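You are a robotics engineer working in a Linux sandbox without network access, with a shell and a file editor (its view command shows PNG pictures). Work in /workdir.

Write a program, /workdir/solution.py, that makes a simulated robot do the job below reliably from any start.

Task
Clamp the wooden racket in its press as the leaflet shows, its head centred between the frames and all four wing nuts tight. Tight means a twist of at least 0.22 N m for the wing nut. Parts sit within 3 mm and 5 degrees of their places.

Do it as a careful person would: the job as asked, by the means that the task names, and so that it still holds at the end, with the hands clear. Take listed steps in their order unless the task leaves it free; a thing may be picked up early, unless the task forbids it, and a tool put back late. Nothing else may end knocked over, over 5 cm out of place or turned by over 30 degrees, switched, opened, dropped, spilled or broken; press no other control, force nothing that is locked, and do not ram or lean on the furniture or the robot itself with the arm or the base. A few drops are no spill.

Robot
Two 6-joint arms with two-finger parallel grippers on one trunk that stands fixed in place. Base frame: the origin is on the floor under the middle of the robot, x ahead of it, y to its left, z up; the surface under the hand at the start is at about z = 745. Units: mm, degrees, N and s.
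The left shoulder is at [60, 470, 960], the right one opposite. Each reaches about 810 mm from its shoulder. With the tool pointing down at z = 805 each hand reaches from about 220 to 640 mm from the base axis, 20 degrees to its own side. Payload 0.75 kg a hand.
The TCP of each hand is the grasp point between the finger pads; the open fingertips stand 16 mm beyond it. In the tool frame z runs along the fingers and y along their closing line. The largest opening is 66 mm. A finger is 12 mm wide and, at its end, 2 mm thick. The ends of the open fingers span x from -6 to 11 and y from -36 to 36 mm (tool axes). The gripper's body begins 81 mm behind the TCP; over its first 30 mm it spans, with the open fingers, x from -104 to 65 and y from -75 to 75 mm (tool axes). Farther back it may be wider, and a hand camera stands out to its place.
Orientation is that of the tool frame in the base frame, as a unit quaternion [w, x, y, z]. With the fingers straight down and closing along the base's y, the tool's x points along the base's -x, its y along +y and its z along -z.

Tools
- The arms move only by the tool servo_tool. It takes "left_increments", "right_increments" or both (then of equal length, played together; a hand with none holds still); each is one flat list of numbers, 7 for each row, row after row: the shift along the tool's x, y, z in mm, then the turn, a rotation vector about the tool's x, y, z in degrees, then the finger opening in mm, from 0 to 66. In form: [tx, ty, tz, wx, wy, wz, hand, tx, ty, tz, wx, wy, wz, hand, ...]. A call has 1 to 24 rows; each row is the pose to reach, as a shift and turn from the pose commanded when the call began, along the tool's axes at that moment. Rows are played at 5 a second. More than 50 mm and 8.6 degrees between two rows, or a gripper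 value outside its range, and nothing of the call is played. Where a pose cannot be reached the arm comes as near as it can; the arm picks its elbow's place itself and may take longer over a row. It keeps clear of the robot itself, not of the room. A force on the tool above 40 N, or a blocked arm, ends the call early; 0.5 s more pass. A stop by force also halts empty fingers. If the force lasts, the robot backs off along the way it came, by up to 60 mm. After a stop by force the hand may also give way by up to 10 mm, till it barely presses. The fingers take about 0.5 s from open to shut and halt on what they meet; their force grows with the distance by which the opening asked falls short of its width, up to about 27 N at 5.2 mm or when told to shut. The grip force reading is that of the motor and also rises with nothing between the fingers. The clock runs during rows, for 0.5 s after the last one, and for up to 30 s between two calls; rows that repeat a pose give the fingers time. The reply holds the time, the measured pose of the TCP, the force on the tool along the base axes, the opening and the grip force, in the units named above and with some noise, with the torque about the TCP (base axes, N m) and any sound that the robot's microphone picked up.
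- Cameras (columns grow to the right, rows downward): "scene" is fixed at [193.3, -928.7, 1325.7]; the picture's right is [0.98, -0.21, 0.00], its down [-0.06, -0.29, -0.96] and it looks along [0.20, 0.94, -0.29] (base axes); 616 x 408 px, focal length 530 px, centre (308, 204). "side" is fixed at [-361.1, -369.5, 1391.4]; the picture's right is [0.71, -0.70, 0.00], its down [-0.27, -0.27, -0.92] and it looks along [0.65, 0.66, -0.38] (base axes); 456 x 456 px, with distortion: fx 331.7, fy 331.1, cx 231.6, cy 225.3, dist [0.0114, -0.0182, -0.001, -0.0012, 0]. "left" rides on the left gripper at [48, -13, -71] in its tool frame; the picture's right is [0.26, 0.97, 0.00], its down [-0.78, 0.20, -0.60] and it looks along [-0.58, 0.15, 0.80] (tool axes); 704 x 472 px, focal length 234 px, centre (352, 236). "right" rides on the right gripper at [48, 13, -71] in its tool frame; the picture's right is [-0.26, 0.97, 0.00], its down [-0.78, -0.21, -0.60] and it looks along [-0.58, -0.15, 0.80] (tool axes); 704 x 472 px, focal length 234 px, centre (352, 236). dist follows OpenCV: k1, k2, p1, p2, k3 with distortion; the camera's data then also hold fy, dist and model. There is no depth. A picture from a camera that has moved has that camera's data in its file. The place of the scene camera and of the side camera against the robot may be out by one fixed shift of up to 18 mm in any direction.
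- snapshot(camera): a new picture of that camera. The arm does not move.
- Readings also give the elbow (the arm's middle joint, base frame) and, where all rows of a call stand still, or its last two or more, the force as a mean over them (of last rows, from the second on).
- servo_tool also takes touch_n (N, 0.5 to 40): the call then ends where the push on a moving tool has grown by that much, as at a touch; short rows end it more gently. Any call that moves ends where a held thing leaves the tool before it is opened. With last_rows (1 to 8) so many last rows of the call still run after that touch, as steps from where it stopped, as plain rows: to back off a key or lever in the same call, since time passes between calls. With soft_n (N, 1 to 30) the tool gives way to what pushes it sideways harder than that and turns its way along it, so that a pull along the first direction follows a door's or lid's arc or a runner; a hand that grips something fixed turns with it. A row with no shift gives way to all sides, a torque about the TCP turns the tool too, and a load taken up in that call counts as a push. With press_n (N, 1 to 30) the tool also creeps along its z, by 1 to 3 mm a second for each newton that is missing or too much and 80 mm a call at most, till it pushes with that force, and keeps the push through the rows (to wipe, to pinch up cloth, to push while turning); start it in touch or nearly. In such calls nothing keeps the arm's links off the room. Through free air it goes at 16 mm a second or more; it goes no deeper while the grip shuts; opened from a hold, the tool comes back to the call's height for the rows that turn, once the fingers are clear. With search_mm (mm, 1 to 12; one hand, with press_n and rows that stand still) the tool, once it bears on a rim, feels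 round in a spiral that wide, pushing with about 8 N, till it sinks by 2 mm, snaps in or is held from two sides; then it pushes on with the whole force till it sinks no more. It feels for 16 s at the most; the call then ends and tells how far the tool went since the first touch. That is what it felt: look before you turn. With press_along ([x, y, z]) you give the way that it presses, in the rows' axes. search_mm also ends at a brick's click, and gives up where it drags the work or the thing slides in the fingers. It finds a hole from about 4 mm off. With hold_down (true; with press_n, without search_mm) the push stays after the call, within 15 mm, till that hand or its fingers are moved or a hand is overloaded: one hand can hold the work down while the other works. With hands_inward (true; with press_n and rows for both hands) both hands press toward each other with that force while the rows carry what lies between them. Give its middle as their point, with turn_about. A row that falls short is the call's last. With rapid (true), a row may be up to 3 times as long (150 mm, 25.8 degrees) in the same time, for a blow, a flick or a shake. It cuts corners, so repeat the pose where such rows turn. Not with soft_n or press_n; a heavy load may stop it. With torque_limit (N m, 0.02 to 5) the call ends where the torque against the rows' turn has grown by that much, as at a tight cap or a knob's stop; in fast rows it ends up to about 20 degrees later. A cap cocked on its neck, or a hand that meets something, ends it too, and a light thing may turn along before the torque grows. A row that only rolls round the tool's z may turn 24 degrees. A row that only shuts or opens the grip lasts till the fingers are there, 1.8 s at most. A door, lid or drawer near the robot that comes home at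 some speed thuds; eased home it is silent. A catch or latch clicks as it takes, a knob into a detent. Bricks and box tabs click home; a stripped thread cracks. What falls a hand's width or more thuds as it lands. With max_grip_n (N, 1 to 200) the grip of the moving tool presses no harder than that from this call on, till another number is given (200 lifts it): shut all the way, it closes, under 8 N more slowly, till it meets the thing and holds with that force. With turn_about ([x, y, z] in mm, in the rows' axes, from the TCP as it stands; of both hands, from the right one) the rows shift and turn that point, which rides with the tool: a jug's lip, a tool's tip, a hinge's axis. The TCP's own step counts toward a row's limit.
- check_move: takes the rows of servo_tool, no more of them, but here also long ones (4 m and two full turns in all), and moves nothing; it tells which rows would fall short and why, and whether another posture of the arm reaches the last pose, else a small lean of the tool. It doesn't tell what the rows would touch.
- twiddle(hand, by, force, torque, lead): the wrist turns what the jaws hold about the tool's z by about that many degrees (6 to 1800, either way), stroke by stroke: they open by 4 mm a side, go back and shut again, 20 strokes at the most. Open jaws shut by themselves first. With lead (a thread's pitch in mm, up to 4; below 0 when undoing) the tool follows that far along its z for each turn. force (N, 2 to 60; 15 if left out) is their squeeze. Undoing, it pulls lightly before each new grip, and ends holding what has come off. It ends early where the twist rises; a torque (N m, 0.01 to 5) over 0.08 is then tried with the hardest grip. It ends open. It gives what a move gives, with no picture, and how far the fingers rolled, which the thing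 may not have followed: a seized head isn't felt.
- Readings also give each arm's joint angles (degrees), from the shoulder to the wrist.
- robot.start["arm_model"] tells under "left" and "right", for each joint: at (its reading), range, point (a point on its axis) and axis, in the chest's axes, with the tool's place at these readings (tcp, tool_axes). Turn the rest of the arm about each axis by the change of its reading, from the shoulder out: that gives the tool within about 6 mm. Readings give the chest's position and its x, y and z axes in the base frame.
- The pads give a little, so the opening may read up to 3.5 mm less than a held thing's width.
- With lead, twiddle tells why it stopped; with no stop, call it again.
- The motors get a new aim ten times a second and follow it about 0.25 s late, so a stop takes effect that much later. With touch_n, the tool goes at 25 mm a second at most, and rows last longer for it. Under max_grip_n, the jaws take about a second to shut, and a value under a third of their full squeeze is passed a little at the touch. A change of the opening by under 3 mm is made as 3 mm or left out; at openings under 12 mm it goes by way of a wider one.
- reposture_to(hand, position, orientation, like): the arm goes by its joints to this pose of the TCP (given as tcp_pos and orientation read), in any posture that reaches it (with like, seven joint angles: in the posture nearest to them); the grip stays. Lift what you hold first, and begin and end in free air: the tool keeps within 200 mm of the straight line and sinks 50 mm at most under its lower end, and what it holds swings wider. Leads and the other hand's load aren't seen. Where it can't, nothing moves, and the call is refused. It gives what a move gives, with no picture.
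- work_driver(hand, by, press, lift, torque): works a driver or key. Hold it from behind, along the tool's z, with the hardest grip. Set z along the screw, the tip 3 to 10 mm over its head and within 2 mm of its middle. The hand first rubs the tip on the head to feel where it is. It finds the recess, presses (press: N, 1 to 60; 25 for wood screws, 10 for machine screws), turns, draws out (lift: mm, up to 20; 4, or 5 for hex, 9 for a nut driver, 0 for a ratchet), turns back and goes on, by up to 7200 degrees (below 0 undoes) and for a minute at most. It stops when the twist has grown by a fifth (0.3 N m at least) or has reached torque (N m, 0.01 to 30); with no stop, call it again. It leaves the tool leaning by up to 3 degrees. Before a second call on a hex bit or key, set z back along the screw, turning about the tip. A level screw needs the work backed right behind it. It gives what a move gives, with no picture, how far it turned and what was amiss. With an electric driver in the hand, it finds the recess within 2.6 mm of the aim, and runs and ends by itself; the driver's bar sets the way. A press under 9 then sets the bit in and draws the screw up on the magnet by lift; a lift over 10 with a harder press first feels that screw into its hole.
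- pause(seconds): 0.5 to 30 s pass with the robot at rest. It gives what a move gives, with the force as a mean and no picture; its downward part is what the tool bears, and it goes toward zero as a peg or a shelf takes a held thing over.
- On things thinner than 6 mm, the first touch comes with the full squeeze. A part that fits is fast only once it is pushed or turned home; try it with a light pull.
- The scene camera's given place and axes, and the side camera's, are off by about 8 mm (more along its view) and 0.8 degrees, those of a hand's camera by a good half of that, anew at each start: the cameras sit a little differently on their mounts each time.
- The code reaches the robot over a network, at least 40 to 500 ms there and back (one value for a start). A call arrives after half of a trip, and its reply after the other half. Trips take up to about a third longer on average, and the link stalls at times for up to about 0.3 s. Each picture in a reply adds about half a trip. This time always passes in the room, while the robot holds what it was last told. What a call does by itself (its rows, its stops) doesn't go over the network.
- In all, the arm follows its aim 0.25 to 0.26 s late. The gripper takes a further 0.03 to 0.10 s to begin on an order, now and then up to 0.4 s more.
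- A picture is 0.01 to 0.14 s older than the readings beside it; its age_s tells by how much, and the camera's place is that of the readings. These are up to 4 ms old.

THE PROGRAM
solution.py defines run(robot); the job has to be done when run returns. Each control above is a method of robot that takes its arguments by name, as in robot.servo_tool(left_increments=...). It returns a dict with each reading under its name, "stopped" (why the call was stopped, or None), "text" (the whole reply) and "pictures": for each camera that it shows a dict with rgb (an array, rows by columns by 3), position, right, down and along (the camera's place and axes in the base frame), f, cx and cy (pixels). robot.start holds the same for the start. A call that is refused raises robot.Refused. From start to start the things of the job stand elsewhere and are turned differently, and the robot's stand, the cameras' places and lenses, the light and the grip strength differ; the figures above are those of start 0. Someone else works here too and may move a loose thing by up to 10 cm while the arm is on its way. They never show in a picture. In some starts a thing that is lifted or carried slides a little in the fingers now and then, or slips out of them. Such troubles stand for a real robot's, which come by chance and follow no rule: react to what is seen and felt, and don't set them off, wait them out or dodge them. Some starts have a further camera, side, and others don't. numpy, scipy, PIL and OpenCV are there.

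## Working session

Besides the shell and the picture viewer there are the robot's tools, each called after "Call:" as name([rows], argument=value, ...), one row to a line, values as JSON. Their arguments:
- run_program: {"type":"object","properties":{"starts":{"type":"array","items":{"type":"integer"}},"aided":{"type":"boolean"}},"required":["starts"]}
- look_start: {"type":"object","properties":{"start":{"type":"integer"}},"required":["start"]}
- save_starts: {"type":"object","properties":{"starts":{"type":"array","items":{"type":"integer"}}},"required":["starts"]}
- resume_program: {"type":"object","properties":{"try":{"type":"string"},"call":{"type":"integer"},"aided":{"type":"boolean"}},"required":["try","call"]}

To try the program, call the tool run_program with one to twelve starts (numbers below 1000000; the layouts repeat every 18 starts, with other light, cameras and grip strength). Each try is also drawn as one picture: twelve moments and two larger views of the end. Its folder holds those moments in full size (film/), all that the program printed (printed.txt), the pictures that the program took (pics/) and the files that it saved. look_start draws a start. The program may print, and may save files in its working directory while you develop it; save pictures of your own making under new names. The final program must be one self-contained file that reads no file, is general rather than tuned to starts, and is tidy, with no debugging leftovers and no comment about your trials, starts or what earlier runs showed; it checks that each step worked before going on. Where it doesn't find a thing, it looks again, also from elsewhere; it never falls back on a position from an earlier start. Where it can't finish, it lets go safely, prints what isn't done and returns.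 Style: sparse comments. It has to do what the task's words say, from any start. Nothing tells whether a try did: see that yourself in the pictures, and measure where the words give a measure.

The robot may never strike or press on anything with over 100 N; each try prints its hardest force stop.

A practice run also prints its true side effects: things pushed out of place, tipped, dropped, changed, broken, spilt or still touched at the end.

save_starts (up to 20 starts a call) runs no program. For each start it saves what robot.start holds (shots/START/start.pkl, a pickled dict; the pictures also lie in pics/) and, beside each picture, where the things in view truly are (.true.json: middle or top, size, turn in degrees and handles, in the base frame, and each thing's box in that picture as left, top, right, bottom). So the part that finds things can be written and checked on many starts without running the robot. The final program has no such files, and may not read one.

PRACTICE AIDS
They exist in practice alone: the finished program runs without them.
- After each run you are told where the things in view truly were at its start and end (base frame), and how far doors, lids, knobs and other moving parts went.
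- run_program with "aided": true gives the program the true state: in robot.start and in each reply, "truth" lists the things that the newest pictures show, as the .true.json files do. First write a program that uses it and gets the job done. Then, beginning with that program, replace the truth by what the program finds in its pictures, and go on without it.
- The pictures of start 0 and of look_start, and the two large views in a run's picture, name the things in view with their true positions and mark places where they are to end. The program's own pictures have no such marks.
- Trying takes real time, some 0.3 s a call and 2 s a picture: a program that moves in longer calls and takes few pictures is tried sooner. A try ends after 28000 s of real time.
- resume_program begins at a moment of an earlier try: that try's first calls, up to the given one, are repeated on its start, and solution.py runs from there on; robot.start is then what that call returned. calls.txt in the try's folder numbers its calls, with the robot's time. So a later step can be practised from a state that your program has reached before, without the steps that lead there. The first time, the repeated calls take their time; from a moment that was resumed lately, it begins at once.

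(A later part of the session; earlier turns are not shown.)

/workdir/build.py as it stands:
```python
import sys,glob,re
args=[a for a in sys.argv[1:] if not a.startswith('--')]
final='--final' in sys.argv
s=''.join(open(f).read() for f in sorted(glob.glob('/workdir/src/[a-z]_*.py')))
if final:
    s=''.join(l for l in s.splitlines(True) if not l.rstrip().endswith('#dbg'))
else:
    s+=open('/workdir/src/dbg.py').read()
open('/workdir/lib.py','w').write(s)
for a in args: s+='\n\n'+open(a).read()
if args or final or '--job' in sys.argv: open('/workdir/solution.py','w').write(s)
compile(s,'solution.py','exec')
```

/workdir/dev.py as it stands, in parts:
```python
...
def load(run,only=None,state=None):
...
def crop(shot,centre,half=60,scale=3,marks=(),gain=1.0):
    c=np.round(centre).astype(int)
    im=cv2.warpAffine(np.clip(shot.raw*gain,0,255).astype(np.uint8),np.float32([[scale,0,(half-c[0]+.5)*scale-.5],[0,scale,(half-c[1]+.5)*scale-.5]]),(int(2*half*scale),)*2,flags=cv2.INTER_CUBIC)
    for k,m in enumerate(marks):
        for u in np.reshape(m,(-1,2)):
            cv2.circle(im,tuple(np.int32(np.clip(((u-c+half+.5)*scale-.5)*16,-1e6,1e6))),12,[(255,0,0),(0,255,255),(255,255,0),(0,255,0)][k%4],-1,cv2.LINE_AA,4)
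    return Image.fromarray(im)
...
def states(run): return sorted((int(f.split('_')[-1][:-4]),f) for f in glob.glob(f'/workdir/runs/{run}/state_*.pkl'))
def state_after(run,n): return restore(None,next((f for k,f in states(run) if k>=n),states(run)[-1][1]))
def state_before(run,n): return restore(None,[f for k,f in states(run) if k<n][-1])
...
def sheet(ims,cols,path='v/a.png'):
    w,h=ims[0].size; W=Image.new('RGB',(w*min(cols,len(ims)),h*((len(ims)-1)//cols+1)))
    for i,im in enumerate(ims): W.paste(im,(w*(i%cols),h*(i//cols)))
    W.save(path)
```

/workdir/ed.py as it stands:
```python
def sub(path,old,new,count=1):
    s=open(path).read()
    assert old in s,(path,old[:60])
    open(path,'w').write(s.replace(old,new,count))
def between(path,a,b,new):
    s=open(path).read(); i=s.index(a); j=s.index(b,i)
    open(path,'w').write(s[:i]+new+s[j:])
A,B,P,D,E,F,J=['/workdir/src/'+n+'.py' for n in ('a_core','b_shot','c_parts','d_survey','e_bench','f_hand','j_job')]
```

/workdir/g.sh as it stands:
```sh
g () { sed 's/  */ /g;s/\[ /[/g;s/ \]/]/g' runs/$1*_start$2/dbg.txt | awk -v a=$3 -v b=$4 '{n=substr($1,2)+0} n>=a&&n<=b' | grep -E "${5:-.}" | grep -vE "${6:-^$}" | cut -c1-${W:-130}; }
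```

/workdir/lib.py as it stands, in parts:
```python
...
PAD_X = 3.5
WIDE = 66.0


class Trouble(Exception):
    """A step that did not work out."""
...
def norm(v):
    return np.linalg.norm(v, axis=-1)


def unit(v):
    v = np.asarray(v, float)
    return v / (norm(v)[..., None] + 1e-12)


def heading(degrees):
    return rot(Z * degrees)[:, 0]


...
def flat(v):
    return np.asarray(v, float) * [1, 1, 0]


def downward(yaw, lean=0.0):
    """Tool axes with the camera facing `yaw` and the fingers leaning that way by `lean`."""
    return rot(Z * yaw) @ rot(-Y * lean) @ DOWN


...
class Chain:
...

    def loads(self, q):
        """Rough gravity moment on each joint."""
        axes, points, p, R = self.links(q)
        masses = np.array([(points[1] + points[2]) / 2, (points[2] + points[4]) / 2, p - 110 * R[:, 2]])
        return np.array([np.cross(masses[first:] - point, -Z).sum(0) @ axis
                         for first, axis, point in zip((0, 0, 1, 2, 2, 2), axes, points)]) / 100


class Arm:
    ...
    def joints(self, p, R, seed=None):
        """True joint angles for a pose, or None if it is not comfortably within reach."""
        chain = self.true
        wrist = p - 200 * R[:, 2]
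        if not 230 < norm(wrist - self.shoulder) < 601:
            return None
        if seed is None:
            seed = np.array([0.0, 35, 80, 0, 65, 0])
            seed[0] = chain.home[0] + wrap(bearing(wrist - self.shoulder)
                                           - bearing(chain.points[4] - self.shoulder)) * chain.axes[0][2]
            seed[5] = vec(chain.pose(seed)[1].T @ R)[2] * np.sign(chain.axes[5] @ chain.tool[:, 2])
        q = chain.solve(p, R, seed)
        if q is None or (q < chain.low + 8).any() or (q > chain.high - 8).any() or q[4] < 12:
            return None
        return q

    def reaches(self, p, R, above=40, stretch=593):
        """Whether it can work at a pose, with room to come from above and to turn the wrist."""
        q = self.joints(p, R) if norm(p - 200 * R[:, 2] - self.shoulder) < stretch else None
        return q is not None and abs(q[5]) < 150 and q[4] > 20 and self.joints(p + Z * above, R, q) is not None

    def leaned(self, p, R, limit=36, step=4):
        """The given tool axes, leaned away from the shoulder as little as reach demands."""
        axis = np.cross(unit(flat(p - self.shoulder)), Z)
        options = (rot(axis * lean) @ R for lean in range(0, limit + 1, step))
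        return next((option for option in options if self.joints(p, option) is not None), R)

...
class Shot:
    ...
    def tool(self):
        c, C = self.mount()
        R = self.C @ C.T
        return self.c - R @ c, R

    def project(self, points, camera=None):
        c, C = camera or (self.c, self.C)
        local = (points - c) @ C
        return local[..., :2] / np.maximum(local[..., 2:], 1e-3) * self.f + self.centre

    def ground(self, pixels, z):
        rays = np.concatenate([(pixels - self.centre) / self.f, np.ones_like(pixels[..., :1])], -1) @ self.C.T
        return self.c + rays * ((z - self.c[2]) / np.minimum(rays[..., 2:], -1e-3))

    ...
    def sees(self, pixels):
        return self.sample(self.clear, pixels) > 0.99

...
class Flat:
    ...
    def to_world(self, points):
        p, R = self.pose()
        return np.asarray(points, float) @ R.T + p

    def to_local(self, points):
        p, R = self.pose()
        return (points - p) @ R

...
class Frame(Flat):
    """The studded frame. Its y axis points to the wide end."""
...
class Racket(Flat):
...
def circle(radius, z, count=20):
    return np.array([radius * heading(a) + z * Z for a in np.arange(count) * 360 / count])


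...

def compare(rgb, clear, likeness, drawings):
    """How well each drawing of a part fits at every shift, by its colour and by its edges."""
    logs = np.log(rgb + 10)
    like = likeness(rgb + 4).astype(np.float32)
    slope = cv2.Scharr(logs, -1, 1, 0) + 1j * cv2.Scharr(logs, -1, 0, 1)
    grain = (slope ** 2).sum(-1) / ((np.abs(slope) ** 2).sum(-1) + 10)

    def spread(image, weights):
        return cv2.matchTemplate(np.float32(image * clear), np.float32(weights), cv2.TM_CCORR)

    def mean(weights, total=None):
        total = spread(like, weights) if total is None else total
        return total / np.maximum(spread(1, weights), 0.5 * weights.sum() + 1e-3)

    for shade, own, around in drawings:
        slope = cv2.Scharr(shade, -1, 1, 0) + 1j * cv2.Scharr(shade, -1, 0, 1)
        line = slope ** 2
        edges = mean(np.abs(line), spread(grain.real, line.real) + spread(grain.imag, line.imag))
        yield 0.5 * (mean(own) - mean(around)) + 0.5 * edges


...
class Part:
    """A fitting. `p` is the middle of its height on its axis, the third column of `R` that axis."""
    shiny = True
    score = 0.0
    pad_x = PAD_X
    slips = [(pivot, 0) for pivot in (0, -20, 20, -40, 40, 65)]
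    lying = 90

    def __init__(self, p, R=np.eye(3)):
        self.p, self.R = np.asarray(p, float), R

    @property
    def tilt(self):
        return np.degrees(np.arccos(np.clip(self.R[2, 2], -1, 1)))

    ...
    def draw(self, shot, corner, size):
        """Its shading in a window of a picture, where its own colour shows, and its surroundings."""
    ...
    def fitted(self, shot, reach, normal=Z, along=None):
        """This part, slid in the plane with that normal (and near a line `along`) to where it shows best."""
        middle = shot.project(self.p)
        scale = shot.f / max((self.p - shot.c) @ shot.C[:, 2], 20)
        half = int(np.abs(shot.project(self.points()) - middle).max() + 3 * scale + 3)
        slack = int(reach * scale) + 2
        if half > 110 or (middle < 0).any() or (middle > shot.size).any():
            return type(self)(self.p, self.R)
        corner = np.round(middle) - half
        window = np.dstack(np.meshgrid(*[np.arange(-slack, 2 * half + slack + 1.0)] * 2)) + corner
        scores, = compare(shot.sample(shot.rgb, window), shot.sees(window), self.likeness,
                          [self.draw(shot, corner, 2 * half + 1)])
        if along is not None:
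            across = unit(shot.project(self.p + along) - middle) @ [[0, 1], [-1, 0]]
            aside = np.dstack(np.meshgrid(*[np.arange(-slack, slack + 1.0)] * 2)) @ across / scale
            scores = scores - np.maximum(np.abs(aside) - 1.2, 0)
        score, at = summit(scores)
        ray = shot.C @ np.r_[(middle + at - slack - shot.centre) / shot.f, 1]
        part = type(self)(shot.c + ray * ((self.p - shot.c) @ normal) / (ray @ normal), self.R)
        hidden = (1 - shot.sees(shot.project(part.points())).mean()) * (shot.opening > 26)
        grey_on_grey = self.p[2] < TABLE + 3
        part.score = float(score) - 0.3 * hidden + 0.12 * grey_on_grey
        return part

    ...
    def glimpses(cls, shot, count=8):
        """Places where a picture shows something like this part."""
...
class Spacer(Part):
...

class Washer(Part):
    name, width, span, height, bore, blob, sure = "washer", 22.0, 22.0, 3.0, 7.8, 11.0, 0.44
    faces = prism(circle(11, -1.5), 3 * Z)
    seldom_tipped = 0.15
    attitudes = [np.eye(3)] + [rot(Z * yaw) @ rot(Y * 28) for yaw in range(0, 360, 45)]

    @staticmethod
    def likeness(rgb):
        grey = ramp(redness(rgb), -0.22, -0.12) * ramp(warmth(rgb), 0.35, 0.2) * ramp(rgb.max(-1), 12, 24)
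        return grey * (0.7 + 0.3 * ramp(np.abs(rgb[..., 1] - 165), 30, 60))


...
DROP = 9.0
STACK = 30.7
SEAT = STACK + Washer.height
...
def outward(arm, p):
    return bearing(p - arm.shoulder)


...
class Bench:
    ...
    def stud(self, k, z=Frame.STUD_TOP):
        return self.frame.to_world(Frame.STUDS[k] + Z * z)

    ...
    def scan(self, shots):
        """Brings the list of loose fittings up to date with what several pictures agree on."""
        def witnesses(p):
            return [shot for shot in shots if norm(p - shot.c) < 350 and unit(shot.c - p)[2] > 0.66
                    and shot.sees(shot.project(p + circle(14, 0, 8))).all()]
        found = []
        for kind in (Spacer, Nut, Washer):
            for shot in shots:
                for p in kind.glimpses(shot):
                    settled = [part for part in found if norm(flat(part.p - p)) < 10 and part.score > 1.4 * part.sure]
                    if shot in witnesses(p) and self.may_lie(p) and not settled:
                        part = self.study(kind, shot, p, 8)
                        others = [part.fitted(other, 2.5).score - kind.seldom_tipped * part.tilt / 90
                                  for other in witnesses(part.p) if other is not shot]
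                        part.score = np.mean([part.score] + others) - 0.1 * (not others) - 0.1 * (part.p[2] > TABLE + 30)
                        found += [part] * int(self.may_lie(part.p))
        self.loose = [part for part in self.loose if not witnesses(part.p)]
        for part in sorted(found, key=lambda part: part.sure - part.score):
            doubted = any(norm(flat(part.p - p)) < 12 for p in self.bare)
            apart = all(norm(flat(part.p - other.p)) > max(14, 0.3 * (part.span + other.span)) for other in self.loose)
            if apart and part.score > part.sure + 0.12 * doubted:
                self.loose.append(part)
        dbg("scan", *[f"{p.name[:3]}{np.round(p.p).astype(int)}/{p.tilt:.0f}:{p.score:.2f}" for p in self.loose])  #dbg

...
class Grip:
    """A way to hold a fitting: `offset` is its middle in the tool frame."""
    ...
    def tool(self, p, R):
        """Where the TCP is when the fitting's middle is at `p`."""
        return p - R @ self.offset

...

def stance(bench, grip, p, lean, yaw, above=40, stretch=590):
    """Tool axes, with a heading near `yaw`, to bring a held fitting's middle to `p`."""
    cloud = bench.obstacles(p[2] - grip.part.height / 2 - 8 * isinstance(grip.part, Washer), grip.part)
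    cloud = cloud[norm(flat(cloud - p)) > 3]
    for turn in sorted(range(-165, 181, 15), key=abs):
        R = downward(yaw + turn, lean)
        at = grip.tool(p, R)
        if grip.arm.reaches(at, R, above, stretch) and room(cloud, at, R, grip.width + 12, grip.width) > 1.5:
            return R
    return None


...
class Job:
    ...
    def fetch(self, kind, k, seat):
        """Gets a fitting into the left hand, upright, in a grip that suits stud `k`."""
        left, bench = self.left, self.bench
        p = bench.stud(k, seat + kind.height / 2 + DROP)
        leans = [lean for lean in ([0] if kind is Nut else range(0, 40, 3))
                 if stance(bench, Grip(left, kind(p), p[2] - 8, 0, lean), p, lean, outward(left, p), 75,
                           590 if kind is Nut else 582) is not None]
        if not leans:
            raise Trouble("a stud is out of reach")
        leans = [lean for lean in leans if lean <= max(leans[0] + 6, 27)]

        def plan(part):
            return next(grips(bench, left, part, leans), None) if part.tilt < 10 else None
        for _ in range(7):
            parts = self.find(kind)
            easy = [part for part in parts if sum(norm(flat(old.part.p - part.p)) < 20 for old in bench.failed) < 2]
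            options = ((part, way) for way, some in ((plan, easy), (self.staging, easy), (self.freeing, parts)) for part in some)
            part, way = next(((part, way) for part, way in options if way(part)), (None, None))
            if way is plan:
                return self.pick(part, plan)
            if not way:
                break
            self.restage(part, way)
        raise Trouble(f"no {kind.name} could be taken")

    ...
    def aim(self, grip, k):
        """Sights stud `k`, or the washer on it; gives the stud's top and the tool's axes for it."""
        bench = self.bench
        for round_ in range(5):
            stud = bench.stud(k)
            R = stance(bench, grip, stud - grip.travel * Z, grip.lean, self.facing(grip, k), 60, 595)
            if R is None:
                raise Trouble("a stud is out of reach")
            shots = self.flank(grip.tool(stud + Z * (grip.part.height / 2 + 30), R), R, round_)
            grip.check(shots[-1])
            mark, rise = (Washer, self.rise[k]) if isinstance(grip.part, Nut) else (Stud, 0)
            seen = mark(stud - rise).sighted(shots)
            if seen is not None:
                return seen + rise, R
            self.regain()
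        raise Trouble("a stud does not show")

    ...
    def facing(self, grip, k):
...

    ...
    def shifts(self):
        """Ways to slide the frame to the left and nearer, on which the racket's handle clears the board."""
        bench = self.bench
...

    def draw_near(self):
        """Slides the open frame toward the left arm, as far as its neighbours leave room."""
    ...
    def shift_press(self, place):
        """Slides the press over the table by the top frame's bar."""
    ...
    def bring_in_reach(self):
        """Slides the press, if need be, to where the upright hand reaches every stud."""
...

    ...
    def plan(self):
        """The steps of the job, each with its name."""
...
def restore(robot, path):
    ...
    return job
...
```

```bash
cd /workdir && cat > an36.py <<'EOF'
from dev import *
lib.VERBOSE=False
job=state_after('040_start3',191); b=job.bench; left=job.left
k=2; seat=Frame.THICK; kind=Spacer
p=b.stud(k,seat+kind.height/2+DROP)
R=downward(outward(left,p),18)
for off in ([3.5,0,12.5],[4.9,0,14.5],[5,0,15.5],[4,0,16],[6,0,16]):
    at=p-R@off; print(off,left.joints(at,R),left.joints(at+60*Z,R),left.joints(at+75*Z,R),left.reaches(at,R,60,595))
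print(left.true.low,left.true.high)
EOF
python3 an36.py; . ./g.sh; W=150 g 040 3 223 236 . ; python3 - <<'EOF'
from dev import *
job,shots=load('040_start3/',only=range(715,1030))
ims=[]
p=np.array([339,291,746.5])
b=state_before('040_start3',1000).bench
print(b.frame.place, b.frame.to_local(p))
p=b.frame.to_world([-122,12,1.5])
for n,s in shots.items():
    uv=s.project(p)
    if (uv>20).all() and (uv<s.size-20).all() and norm(p-s.c)<350 and s.sees(uv[None])[0]:
        im=crop(s,uv,40,2.5); from PIL import ImageDraw
        w=Washer(p).fitted(s,12); ImageDraw.Draw(im).text((2,2),f'{n} {w.score:.2f} {norm(p-s.c):.0f}',fill=(255,0,0)); ims.append(im)
sheet(ims[:18],6)
EOF
```

```text
[3.5, 0, 12.5] [42.05 61.94 44.49  0.3  56.1  -0.13] [42.03 57.4  41.76  0.29 63.37 -0.12] [42.02 56.65 40.33  0.29 65.55 -0.12] True
[4.9, 0, 14.5] [42.05 61.96 43.99  0.3  56.58 -0.13] [42.02 57.54 41.04  0.29 63.95 -0.12] [42.02 56.83 39.53  0.28 66.16 -0.12] True
[5, 0, 15.5] [42.05 61.8  44.12  0.3  56.61 -0.13] [42.02 57.41 41.11  0.29 64.01 -0.12] [42.02 56.71 39.58  0.28 66.24 -0.12] True
[4, 0, 16] [42.05 61.42 44.85  0.3  56.26 -0.14] [42.02 56.99 41.89  0.29 63.65 -0.12] [42.02 56.27 40.4   0.29 65.86 -0.12] True
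[6, 0, 16] [42.05 61.99 43.57  0.3  56.96 -0.13] [42.02 57.66 40.45  0.29 64.41 -0.12] [42.02 56.99 38.88  0.28 66.66 -0.11] True
[-175. -104.    2. -175. -105. -175.] [175.  70. 178. 175. 126. 175.]
[223] shut [-0.02 -0.38 0.83] 16.70
[225] held spacer 16.70 [0.76] [1.39 -0.15 0.72]
[225] TROUBLE slip_on a stud is out of reach
[459.86 275.62  -1.52] [-121.23   12.17    1.5 ]
```

View /workdir/v/a.png

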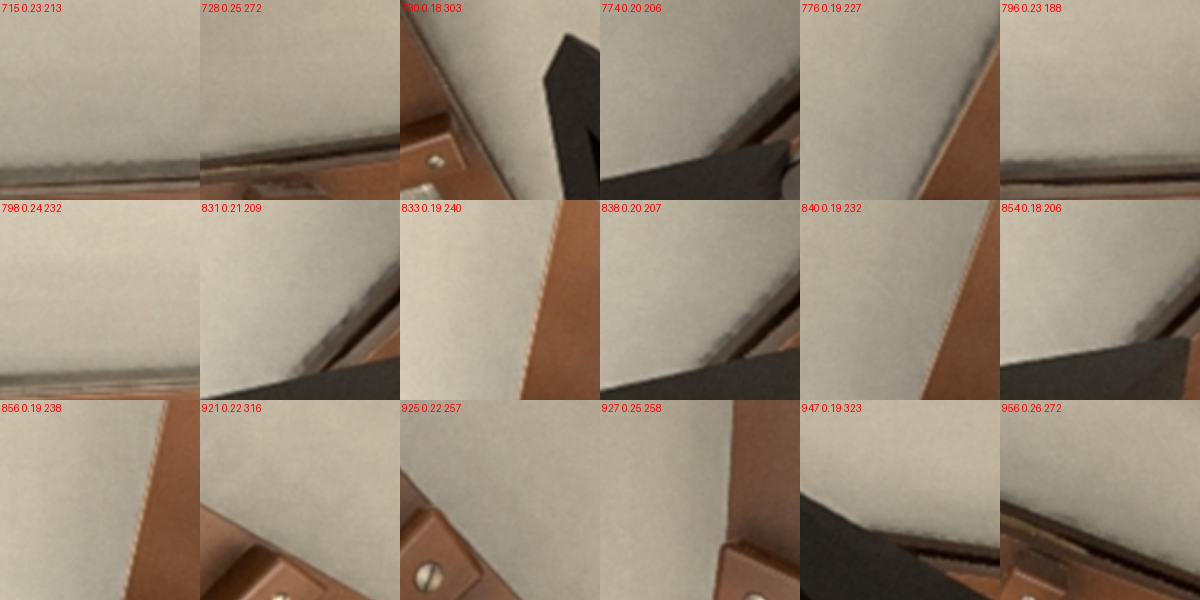

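```bash
cd /workdir && python3 - <<'EOF'
from dev import *
from PIL import ImageDraw
job,shots=load('040_start3/',only=range(715,1030))
ims=[]
b=state_before('040_start3',1000).bench
left=job.left
for d in (560,578,590):
    p=left.shoulder*[1,1,0]+d*heading(-40)+Z*790; print(d,left.joints(p,downward(-40+100)))
p=np.array([348-7,170-9,746.5]); print(b.frame.to_local(p))
for n,s in shots.items():
    uv=s.project(p)
    if (uv>20).all() and (uv<s.size-20).all() and norm(p-s.c)<350 and s.sees(uv[None])[0]:
        im=crop(s,uv,40,2.5)
        w=Washer(p).fitted(s,12); g=[q for q in Washer.glimpses(s) if norm(flat(q-p))<16]
        ImageDraw.Draw(im).text((2,2),f'{n} {w.score:.2f} {norm(p-s.c):.0f} g{len(g)}',fill=(255,0,0)); ims.append(im)
sheet(ims[:18],6)
EOF
```

```text
560 [39.99 54.49 55.79  0.31 70.2  99.84]
578 [39.99 59.55 45.73  0.3  75.2  99.87]
590 None
[-115.78 -117.74    1.5 ]
```

View /workdir/v/a.png

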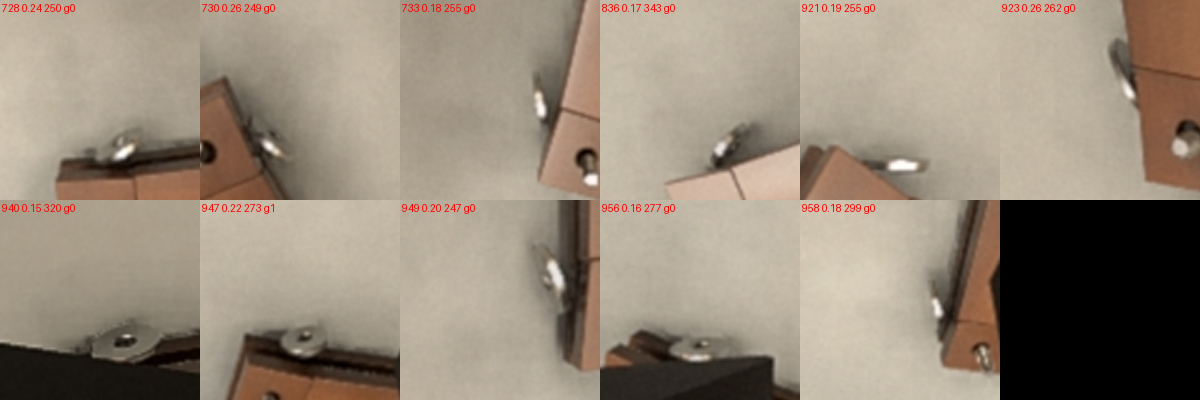

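```bash
cd /workdir && cat > e10.py <<'EOF'
from ed import *
sub(P,'def compare(rgb, clear, likeness, drawings):','def compare(rgb, clear, likeness, drawings, by_edges=0.5):')
sub(P,'yield 0.5 * (mean(own) - mean(around)) + 0.5 * edges','yield (1 - by_edges) * (mean(own) - mean(around)) + by_edges * edges')
sub(P,'    pad_x = PAD_X\n','    pad_x = PAD_X\n    by_edges_held = 0.5\n')
sub(P,'[self.draw(shot, corner, 2 * half + 1)])','[self.draw(shot, corner, 2 * half + 1)], 0.5 if along is None else self.by_edges_held)')
sub(P,'''class Washer(Part):
''','''class Washer(Part):
    """In the fingers it mirrors the dark gripper, so there its edges tell more than its colour."""
''')
sub(P,'    seldom_tipped = 0.15\n','    seldom_tipped, by_edges_held, slips = 0.15, 0.75, Part.slips[:5]\n')
between(A,'        if q is None or (q < chain.low + 8)','    def leaned','''        return q if q is not None and chain.leeway(q) > 6 and q[4] > 12 else None

    def reaches(self, p, R, above=40, spare=8):
        """Whether it can work at a pose, with some reach to `spare` and room to come from above and to turn the wrist."""
        q = self.joints(p, R) if norm(p - 200 * R[:, 2] - self.shoulder) < REACH - spare else None
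        return (q is not None and self.chain.leeway(q) > 6 + spare / 4 and abs(q[5]) < 150 and q[4] > 20
                and self.joints(p + Z * above, R, q) is not None)

''')
sub(A,'if not 230 < norm(wrist - self.shoulder) < 601:','if not 230 < norm(wrist - self.shoulder) < REACH:')
sub(A,'WIDE = 66.0\n','WIDE = 66.0\nREACH = 601.0\n')
sub(A,'''    def loads(self, q):''','''    def leeway(self, q):
        return min((q - self.low).min(), (self.high - q).min())

    def loads(self, q):''')
sub(F,'above=40, stretch=590):','above=40, spare=11):')
sub(F,'reaches(at, R, above, stretch)','reaches(at, R, above, spare)')
sub(J,'590 if kind is Nut else 582','11 if kind is Nut else 19')
sub(J,'self.facing(grip, k), 60, 595)','self.facing(grip, k), 60, 5)')
between(E,'        def witnesses(p):','        found = []','''        studs = self.frame.to_world(Frame.STUDS + Z * (SEAT if self.frame.covered else 18))

        def witnesses(p):
            return [shot for shot in shots if norm(p - shot.c) < 350 and unit(shot.c - p)[2] > 0.66
                    and shot.sees(shot.project(p + circle(14, 0, 8))).all()
                    and norm(shot.ground(shot.project(p), studs[0, 2]) - studs).min() > 14]
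''')
EOF
python3 e10.py && grep -n "reaches(" src/*.py | cut -c1-170 && python3 build.py && python3 t_scan.py | cut -c1-120 | head -4 && python3 an36.py
```

```text
src/a_core.py:200:    def reaches(self, p, R, above=40, spare=8):
src/f_hand.py:102:    return (grip for _, grip in ranked if grip.arm.reaches(grip.p, grip.R))
src/f_hand.py:140:        if grip.arm.reaches(at, R, above, spare) and room(cloud, at, R, grip.width + 12, grip.width) > 1.5:
src/f_hand.py:157:        return all(self.arm.reaches(*self.tool(*pose), 70) for pose in poses)
src/j_job.py:296:                if left.reaches(p, R_turned):
0 4s spa 0.85 0.71 0.85 0.85 was 0.73 0.67 0.69 0.64 win 0.47 0.48 0.48 0.70
1 6s spa 0.66 0.85 0.69 0.64 was 0.79 0.78 0.78 0.75 win 0.50 0.43 0.61 0.51
2 6s spa 0.62 0.76 0.76 0.77 was 0.63 0.62 0.64 0.60 win 0.63 0.48 0.43 0.45
3 6s spa 0.63 0.68 0.63 0.80 was 0.72 0.70 0.73 0.68 win 0.48 0.48 0.48 0.51
[3.5, 0, 12.5] [42.05 61.94 44.49  0.3  56.1  -0.13] [42.03 57.4  41.76  0.29 63.37 -0.12] [42.02 56.65 40.33  0.29 65.55 -0.12] False
[4.9, 0, 14.5] [42.05 61.96 43.99  0.3  56.58 -0.13] [42.02 57.54 41.04  0.29 63.95 -0.12] [42.02 56.83 39.53  0.28 66.16 -0.12] False
[5, 0, 15.5] [42.05 61.8  44.12  0.3  56.61 -0.13] [42.02 57.41 41.11  0.29 64.01 -0.12] [42.02 56.71 39.58  0.28 66.24 -0.12] False
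[4, 0, 16] [42.05 61.42 44.85  0.3  56.26 -0.14] [42.02 56.99 41.89  0.29 63.65 -0.12] [42.02 56.27 40.4   0.29 65.86 -0.12] False
[6, 0, 16] [42.05 61.99 43.57  0.3  56.96 -0.13] [42.02 57.66 40.45  0.29 64.41 -0.12] [42.02 56.99 38.88  0.28 66.66 -0.11] False
[-175. -104.    2. -175. -105. -175.] [175.  70. 178. 175. 126. 175.]
```

```bash
cd /workdir && cat > an37.py <<'EOF'
from dev import *
import os
lib.VERBOSE=False
seen={}
for r in sorted(glob.glob('runs/03[689]_*')+glob.glob('runs/040_*')):
    r=os.path.basename(r); st=int(r.split('start')[1])%18
    if st in seen: continue
    job=restore(None,states(r)[0][1]); b=job.bench; left=job.left; b.loose=[]
    for t in (b.board,b.frame,b.top,b.racket): t.tipped=np.zeros(3)
    out=[]
    for k in range(4):
        p=b.stud(k,10+4.75+DROP)
        L=[l for l in range(0,40,3) if stance(b,Grip(left,Spacer(p),p[2]-8,0,l),p,l,outward(left,p),75,19) is not None]
        out.append(f'{norm(flat(p-left.shoulder)):.0f}:{L[0] if L else None}')
    seen[st]=out
for st in sorted(seen): print(st,*seen[st])
EOF
python3 an37.py
```

```text
0 573:0 377:0 613:12 480:0
1 591:6 411:0 689:None 577:0
2 560:0 368:0 623:15 498:0
3 541:0 362:0 642:21 535:0
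4 542:0 356:0 626:15 511:0
5 518:0 322:0 565:0 437:0
6 462:0 266:0 493:0 362:0
7 555:0 360:0 601:9 470:0
8 508:0 312:0 542:0 410:0
9 570:0 378:0 634:18 509:0
10 600:9 421:0 698:None 586:6
11 504:0 309:0 557:0 431:0
12 569:0 376:0 628:18 502:0
13 523:0 337:0 609:12 496:0
14 521:0 338:0 613:12 501:0
15 566:0 375:0 633:18 509:0
16 588:6 399:0 663:27 542:0
17 578:0 391:0 659:27 540:0
```

```bash
cd /workdir && cat > an37.py <<'EOF'
from dev import *
import os
lib.VERBOSE=False
for r in sorted(glob.glob('runs/03[2689]_*')):
    r=os.path.basename(r); st=int(r.split('start')[1])%18
    if st not in (1,10): continue
    job=restore(None,states(r)[0][1]); b=job.bench; left=job.left; b.loose=[]
    for t in (b.board,b.frame,b.top,b.racket): t.tipped=np.zeros(3)
    p=b.stud(2,10+4.75+DROP); print(r,norm(flat(p-left.shoulder)))
    for l in range(27,49,3):
        g=Grip(left,Spacer(p),p[2]-8,0,l); R=downward(outward(left,p),l); at=g.tool(p,R); q=left.joints(at,R)
        print('  ',l,norm(at-200*R[:,2]-left.shoulder).round(),q if q is None else q.round(1),[stance(b,g,p,l,outward(left,p),75,s) is not None for s in (19,15,11,5)])
EOF
python3 an37.py; grep -h "close spacer.*left" runs/038_start{19,28,46,37}/dbg.txt | awk '{print $NF}' | tr '\n' ' '
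```

```text
032_start1 689.5191638457072
   27 596.0 None [False, False, False, False]
   30 586.0 None [False, False, False, False]
   33 577.0 [38.2 63.1 46.7  0.5 38.  -0.3] [False, False, False, False]
   36 568.0 [38.3 61.1 52.   0.6 31.7 -0.3] [False, False, True, True]
   39 559.0 [38.3 59.6 56.5  0.7 25.8 -0.4] [False, True, True, True]
   42 551.0 [38.3 58.4 60.3  0.8 20.  -0.5] [True, True, True, True]
   45 543.0 [38.3 57.6 63.7  1.  14.5 -0.8] [True, True, True, True]
   48 536.0 None [False, False, False, True]
032_start10 697.7023035541434
   27 604.0 None [False, False, False, False]
   30 594.0 None [False, False, False, False]
   33 585.0 None [False, False, False, False]
   36 576.0 [39.2 62.7 47.3 -0.2 34.2  0. ] [False, False, False, True]
   39 567.0 [39.2 61.  52.3 -0.2 28.   0. ] [False, False, True, True]
   42 559.0 [39.2 59.6 56.5 -0.2 22.1  0.1] [False, True, True, True]
   45 551.0 [39.2 58.7 60.2 -0.3 16.4  0.1] [False, True, True, True]
   48 544.0 None [False, False, False, False]
036_start10 698.0380950066675
   27 605.0 None [False, False, False, False]
   30 595.0 None [False, False, False, False]
   33 585.0 None [False, False, False, False]
   36 576.0 [39.2 62.9 47.  -0.2 34.3  0. ] [False, False, False, False]
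   39 568.0 [39.2 61.1 52.1 -0.2 28.1  0.1] [False, False, True, True]
   42 559.0 [39.2 59.7 56.3 -0.3 22.1  0.1] [False, True, True, True]
   45 552.0 [39.2 58.8 60.  -0.4 16.5  0.2] [False, True, True, True]
   48 544.0 None [False, False, False, False]
038_start19 688.9902827312281
   27 596.0 None [False, False, False, False]
   30 586.0 None [False, False, False, False]
   33 576.0 [38.3 62.8 47.1  0.5 37.9 -0.2] [False, False, False, False]
   36 567.0 [38.3 60.8 52.3  0.6 31.7 -0.3] [False, False, True, True]
   39 558.0 [38.3 59.3 56.8  0.7 25.7 -0.4] [False, True, True, True]
   42 550.0 [38.3 58.2 60.6  0.8 20.  -0.5] [False, True, True, True]
   45 542.0 [38.3 57.3 64.   1.  14.4 -0.8] [True, True, True, True]
   48 535.0 None [False, False, False, True]
038_start28 696.7641445758636
   27 603.0 None [False, False, False, False]
   30 594.0 None [False, False, False, False]
   33 584.0 None [False, False, False, False]
   36 575.0 [39.3 62.4 47.9 -0.2 34.   0. ] [False, False, False, True]
   39 566.0 [39.3 60.6 52.8 -0.2 27.9  0.1] [False, False, True, True]
   42 558.0 [39.3 59.3 57.  -0.3 22.   0.1] [False, True, True, True]
   45 550.0 [39.3 58.3 60.6 -0.3 16.3  0.2] [False, True, True, True]
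   48 543.0 None [False, False, False, False]
038_start37 689.3884778600418
   27 596.0 None [False, False, False, False]
   30 586.0 None [False, False, False, False]
   33 577.0 [38.2 63.1 46.8  0.6 38.  -0.3] [False, False, False, False]
   36 568.0 [38.3 61.1 52.1  0.6 31.7 -0.3] [False, False, True, True]
   39 559.0 [38.3 59.6 56.5  0.7 25.8 -0.4] [False, True, True, True]
   42 551.0 [38.3 58.5 60.4  0.9 20.  -0.6] [True, True, True, True]
   45 543.0 [38.3 57.7 63.8  1.1 14.5 -0.8] [True, True, True, True]
   48 536.0 None [False, False, False, True]
038_start46 697.6727749591302
   27 604.0 None [False, False, False, False]
   30 594.0 None [False, False, False, False]
   33 585.0 None [False, False, False, False]
   36 576.0 [39.3 62.6 47.4 -0.2 34.3  0. ] [False, False, False, True]
   39 567.0 [39.3 60.8 52.3 -0.2 28.1  0.1] [False, False, True, True]
   42 559.0 [39.3 59.5 56.6 -0.2 22.2  0.1] [False, True, True, True]
   45 551.0 [39.3 58.5 60.2 -0.3 16.5  0.2] [False, True, True, True]
   48 544.0 None [False, False, False, False]
6 0 36 0 6 0 39 3 6 0 39 3 6 24 36 0 
```

```bash
cd /workdir && cat > e11.py <<'EOF'
from ed import *
between(J,'    def fetch(self, kind, k, seat):','        def plan(part):','''    def leans(self, kind, k, seat):
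        """The leans of the left hand with which it can put a fitting on stud `k`."""
        left, bench = self.left, self.bench
        p = bench.stud(k, seat + kind.height / 2 + DROP)
        for spare in (19, 11):
            leans = [lean for lean in ([0] if kind is Nut else range(0, 40, 3))
                     if stance(bench, Grip(left, kind(p), p[2] - 8, 0, lean), p, lean, outward(left, p), 75, spare) is not None]
            if leans:
                return [lean for lean in leans if lean <= max(leans[0] + 6, 27)]
        if bench.frame.covered:
            self.bring_in_reach(560)
        else:
            self.draw_near()
        raise Trouble("a stud is out of reach")

    def fetch(self, kind, k, seat):
        """Gets a fitting into the left hand, upright, in a grip that suits stud `k`."""
        left, bench, leans = self.left, self.bench, self.leans(kind, k, seat)

''')
between(J,'    def bring_in_reach(self):','    def slide_back','''    def bring_in_reach(self, reach=570):
        """Slides the press, if need be, to where the upright hand reaches every stud."""
        frame = self.bench.frame
        studs = flat(frame.to_world(Frame.STUDS) - self.left.shoulder)
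        if norm(studs).max() > reach + 8:
            shift = min(self.shifts(), key=lambda shift: norm(shift) + 12 * max(norm(studs + shift).max() - reach, 0))
            self.shift_press(frame.place + shift)

''')
EOF
python3 e11.py && python3 build.py --job && cat > an37.py <<'EOF'
from dev import *
import os
lib.VERBOSE=False
seen={}
for r in sorted(glob.glob('runs/03[689]_*')+glob.glob('runs/040_*')):
    r=os.path.basename(r); st=int(r.split('start')[1])%18
    S=states(r)
    if st in seen or len(S)<14: continue
    out=[]
    for i,kind,seat in ((0,Spacer,10),(8,Washer,STACK),(12,Nut,SEAT)):
        job=restore(None,S[i][1]); b=job.bench; b.loose=[]
        out+=[kind.name[:3]]+[job.leans(kind,k,seat)[0] for k in range(4)]
    seen[st]=out
for st in sorted(seen): print(st,*seen[st])
EOF
python3 an37.py; rm -rf src_041; cp -r src src_041
```

```text
Traceback (most recent call last):
  File "/workdir/an37.py", line 12, in <module>
    out+=[kind.name[:3]]+[job.leans(kind,k,seat)[0] for k in range(4)]
                          ~~~~~~~~~^^^^^^^^^^^^^
  File "/workdir/lib.py", line 1708, in leans
    p = bench.stud(k, seat + kind.height / 2 + DROP)
  File "/workdir/lib.py", line 1220, in stud
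    return self.frame.to_world(Frame.STUDS[k] + Z * z)
           ~~~~~~~~~~~~~~~~~~~^^^^^^^^^^^^^^^^^^^^^^^^
  File "/workdir/lib.py", line 519, in to_world
    p, R = self.pose()
           ~~~~~~~~~^^
  File "/workdir/lib.py", line 515, in pose
    x, y, yaw, rise, *tilt = np.r_[self.place, self.tipped] if place is None else np.r_[place, 0, 0, 0][:6]
                                               ^^^^^^^^^^^
AttributeError: 'Frame' object has no attribute 'tipped'
```

```bash
cd /workdir && sed -i 's/b=job.bench; b.loose=\[\]$/b=job.bench; b.loose=[]\n        for t in (b.board,b.frame,b.top,b.racket): t.tipped=np.zeros(3)/' an37.py && python3 an37.py
```

```text
0 spa 0 0 12 0 was 0 0 0 0 win 0 0 0 0
1 spa 6 0 36 0 was 0 0 0 0 win 0 0 0 0
2 spa 0 0 15 0 was 0 0 0 0 win 0 0 0 0
3 spa 0 0 21 0 was 0 0 0 0 win 0 0 0 0
4 spa 0 0 15 0 was 0 0 0 0 win 0 0 0 0
5 spa 0 0 0 0 was 0 0 0 0 win 0 0 0 0
6 spa 0 0 0 0 was 0 0 0 0 win 0 0 0 0
7 spa 0 0 9 0 was 0 0 0 0 win 0 0 0 0
8 spa 0 0 0 0 was 0 0 0 0 win 0 0 0 0
9 spa 0 0 18 0 was 0 0 0 0 win 0 0 0 0
10 spa 9 0 39 6 was 0 0 0 0 win 0 0 0 0
11 spa 0 0 0 0 was 0 0 0 0 win 0 0 0 0
12 spa 0 0 18 0 was 0 0 0 0 win 0 0 0 0
13 spa 0 0 12 0 was 0 0 0 0 win 0 0 0 0
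14 spa 0 0 12 0 was 0 0 0 0 win 0 0 0 0
15 spa 0 0 18 0 was 0 0 0 0 win 0 0 0 0
16 spa 6 0 27 0 was 0 0 0 0 win 0 0 0 0
17 spa 0 0 27 0 was 0 0 0 0 win 0 0 0 0
```

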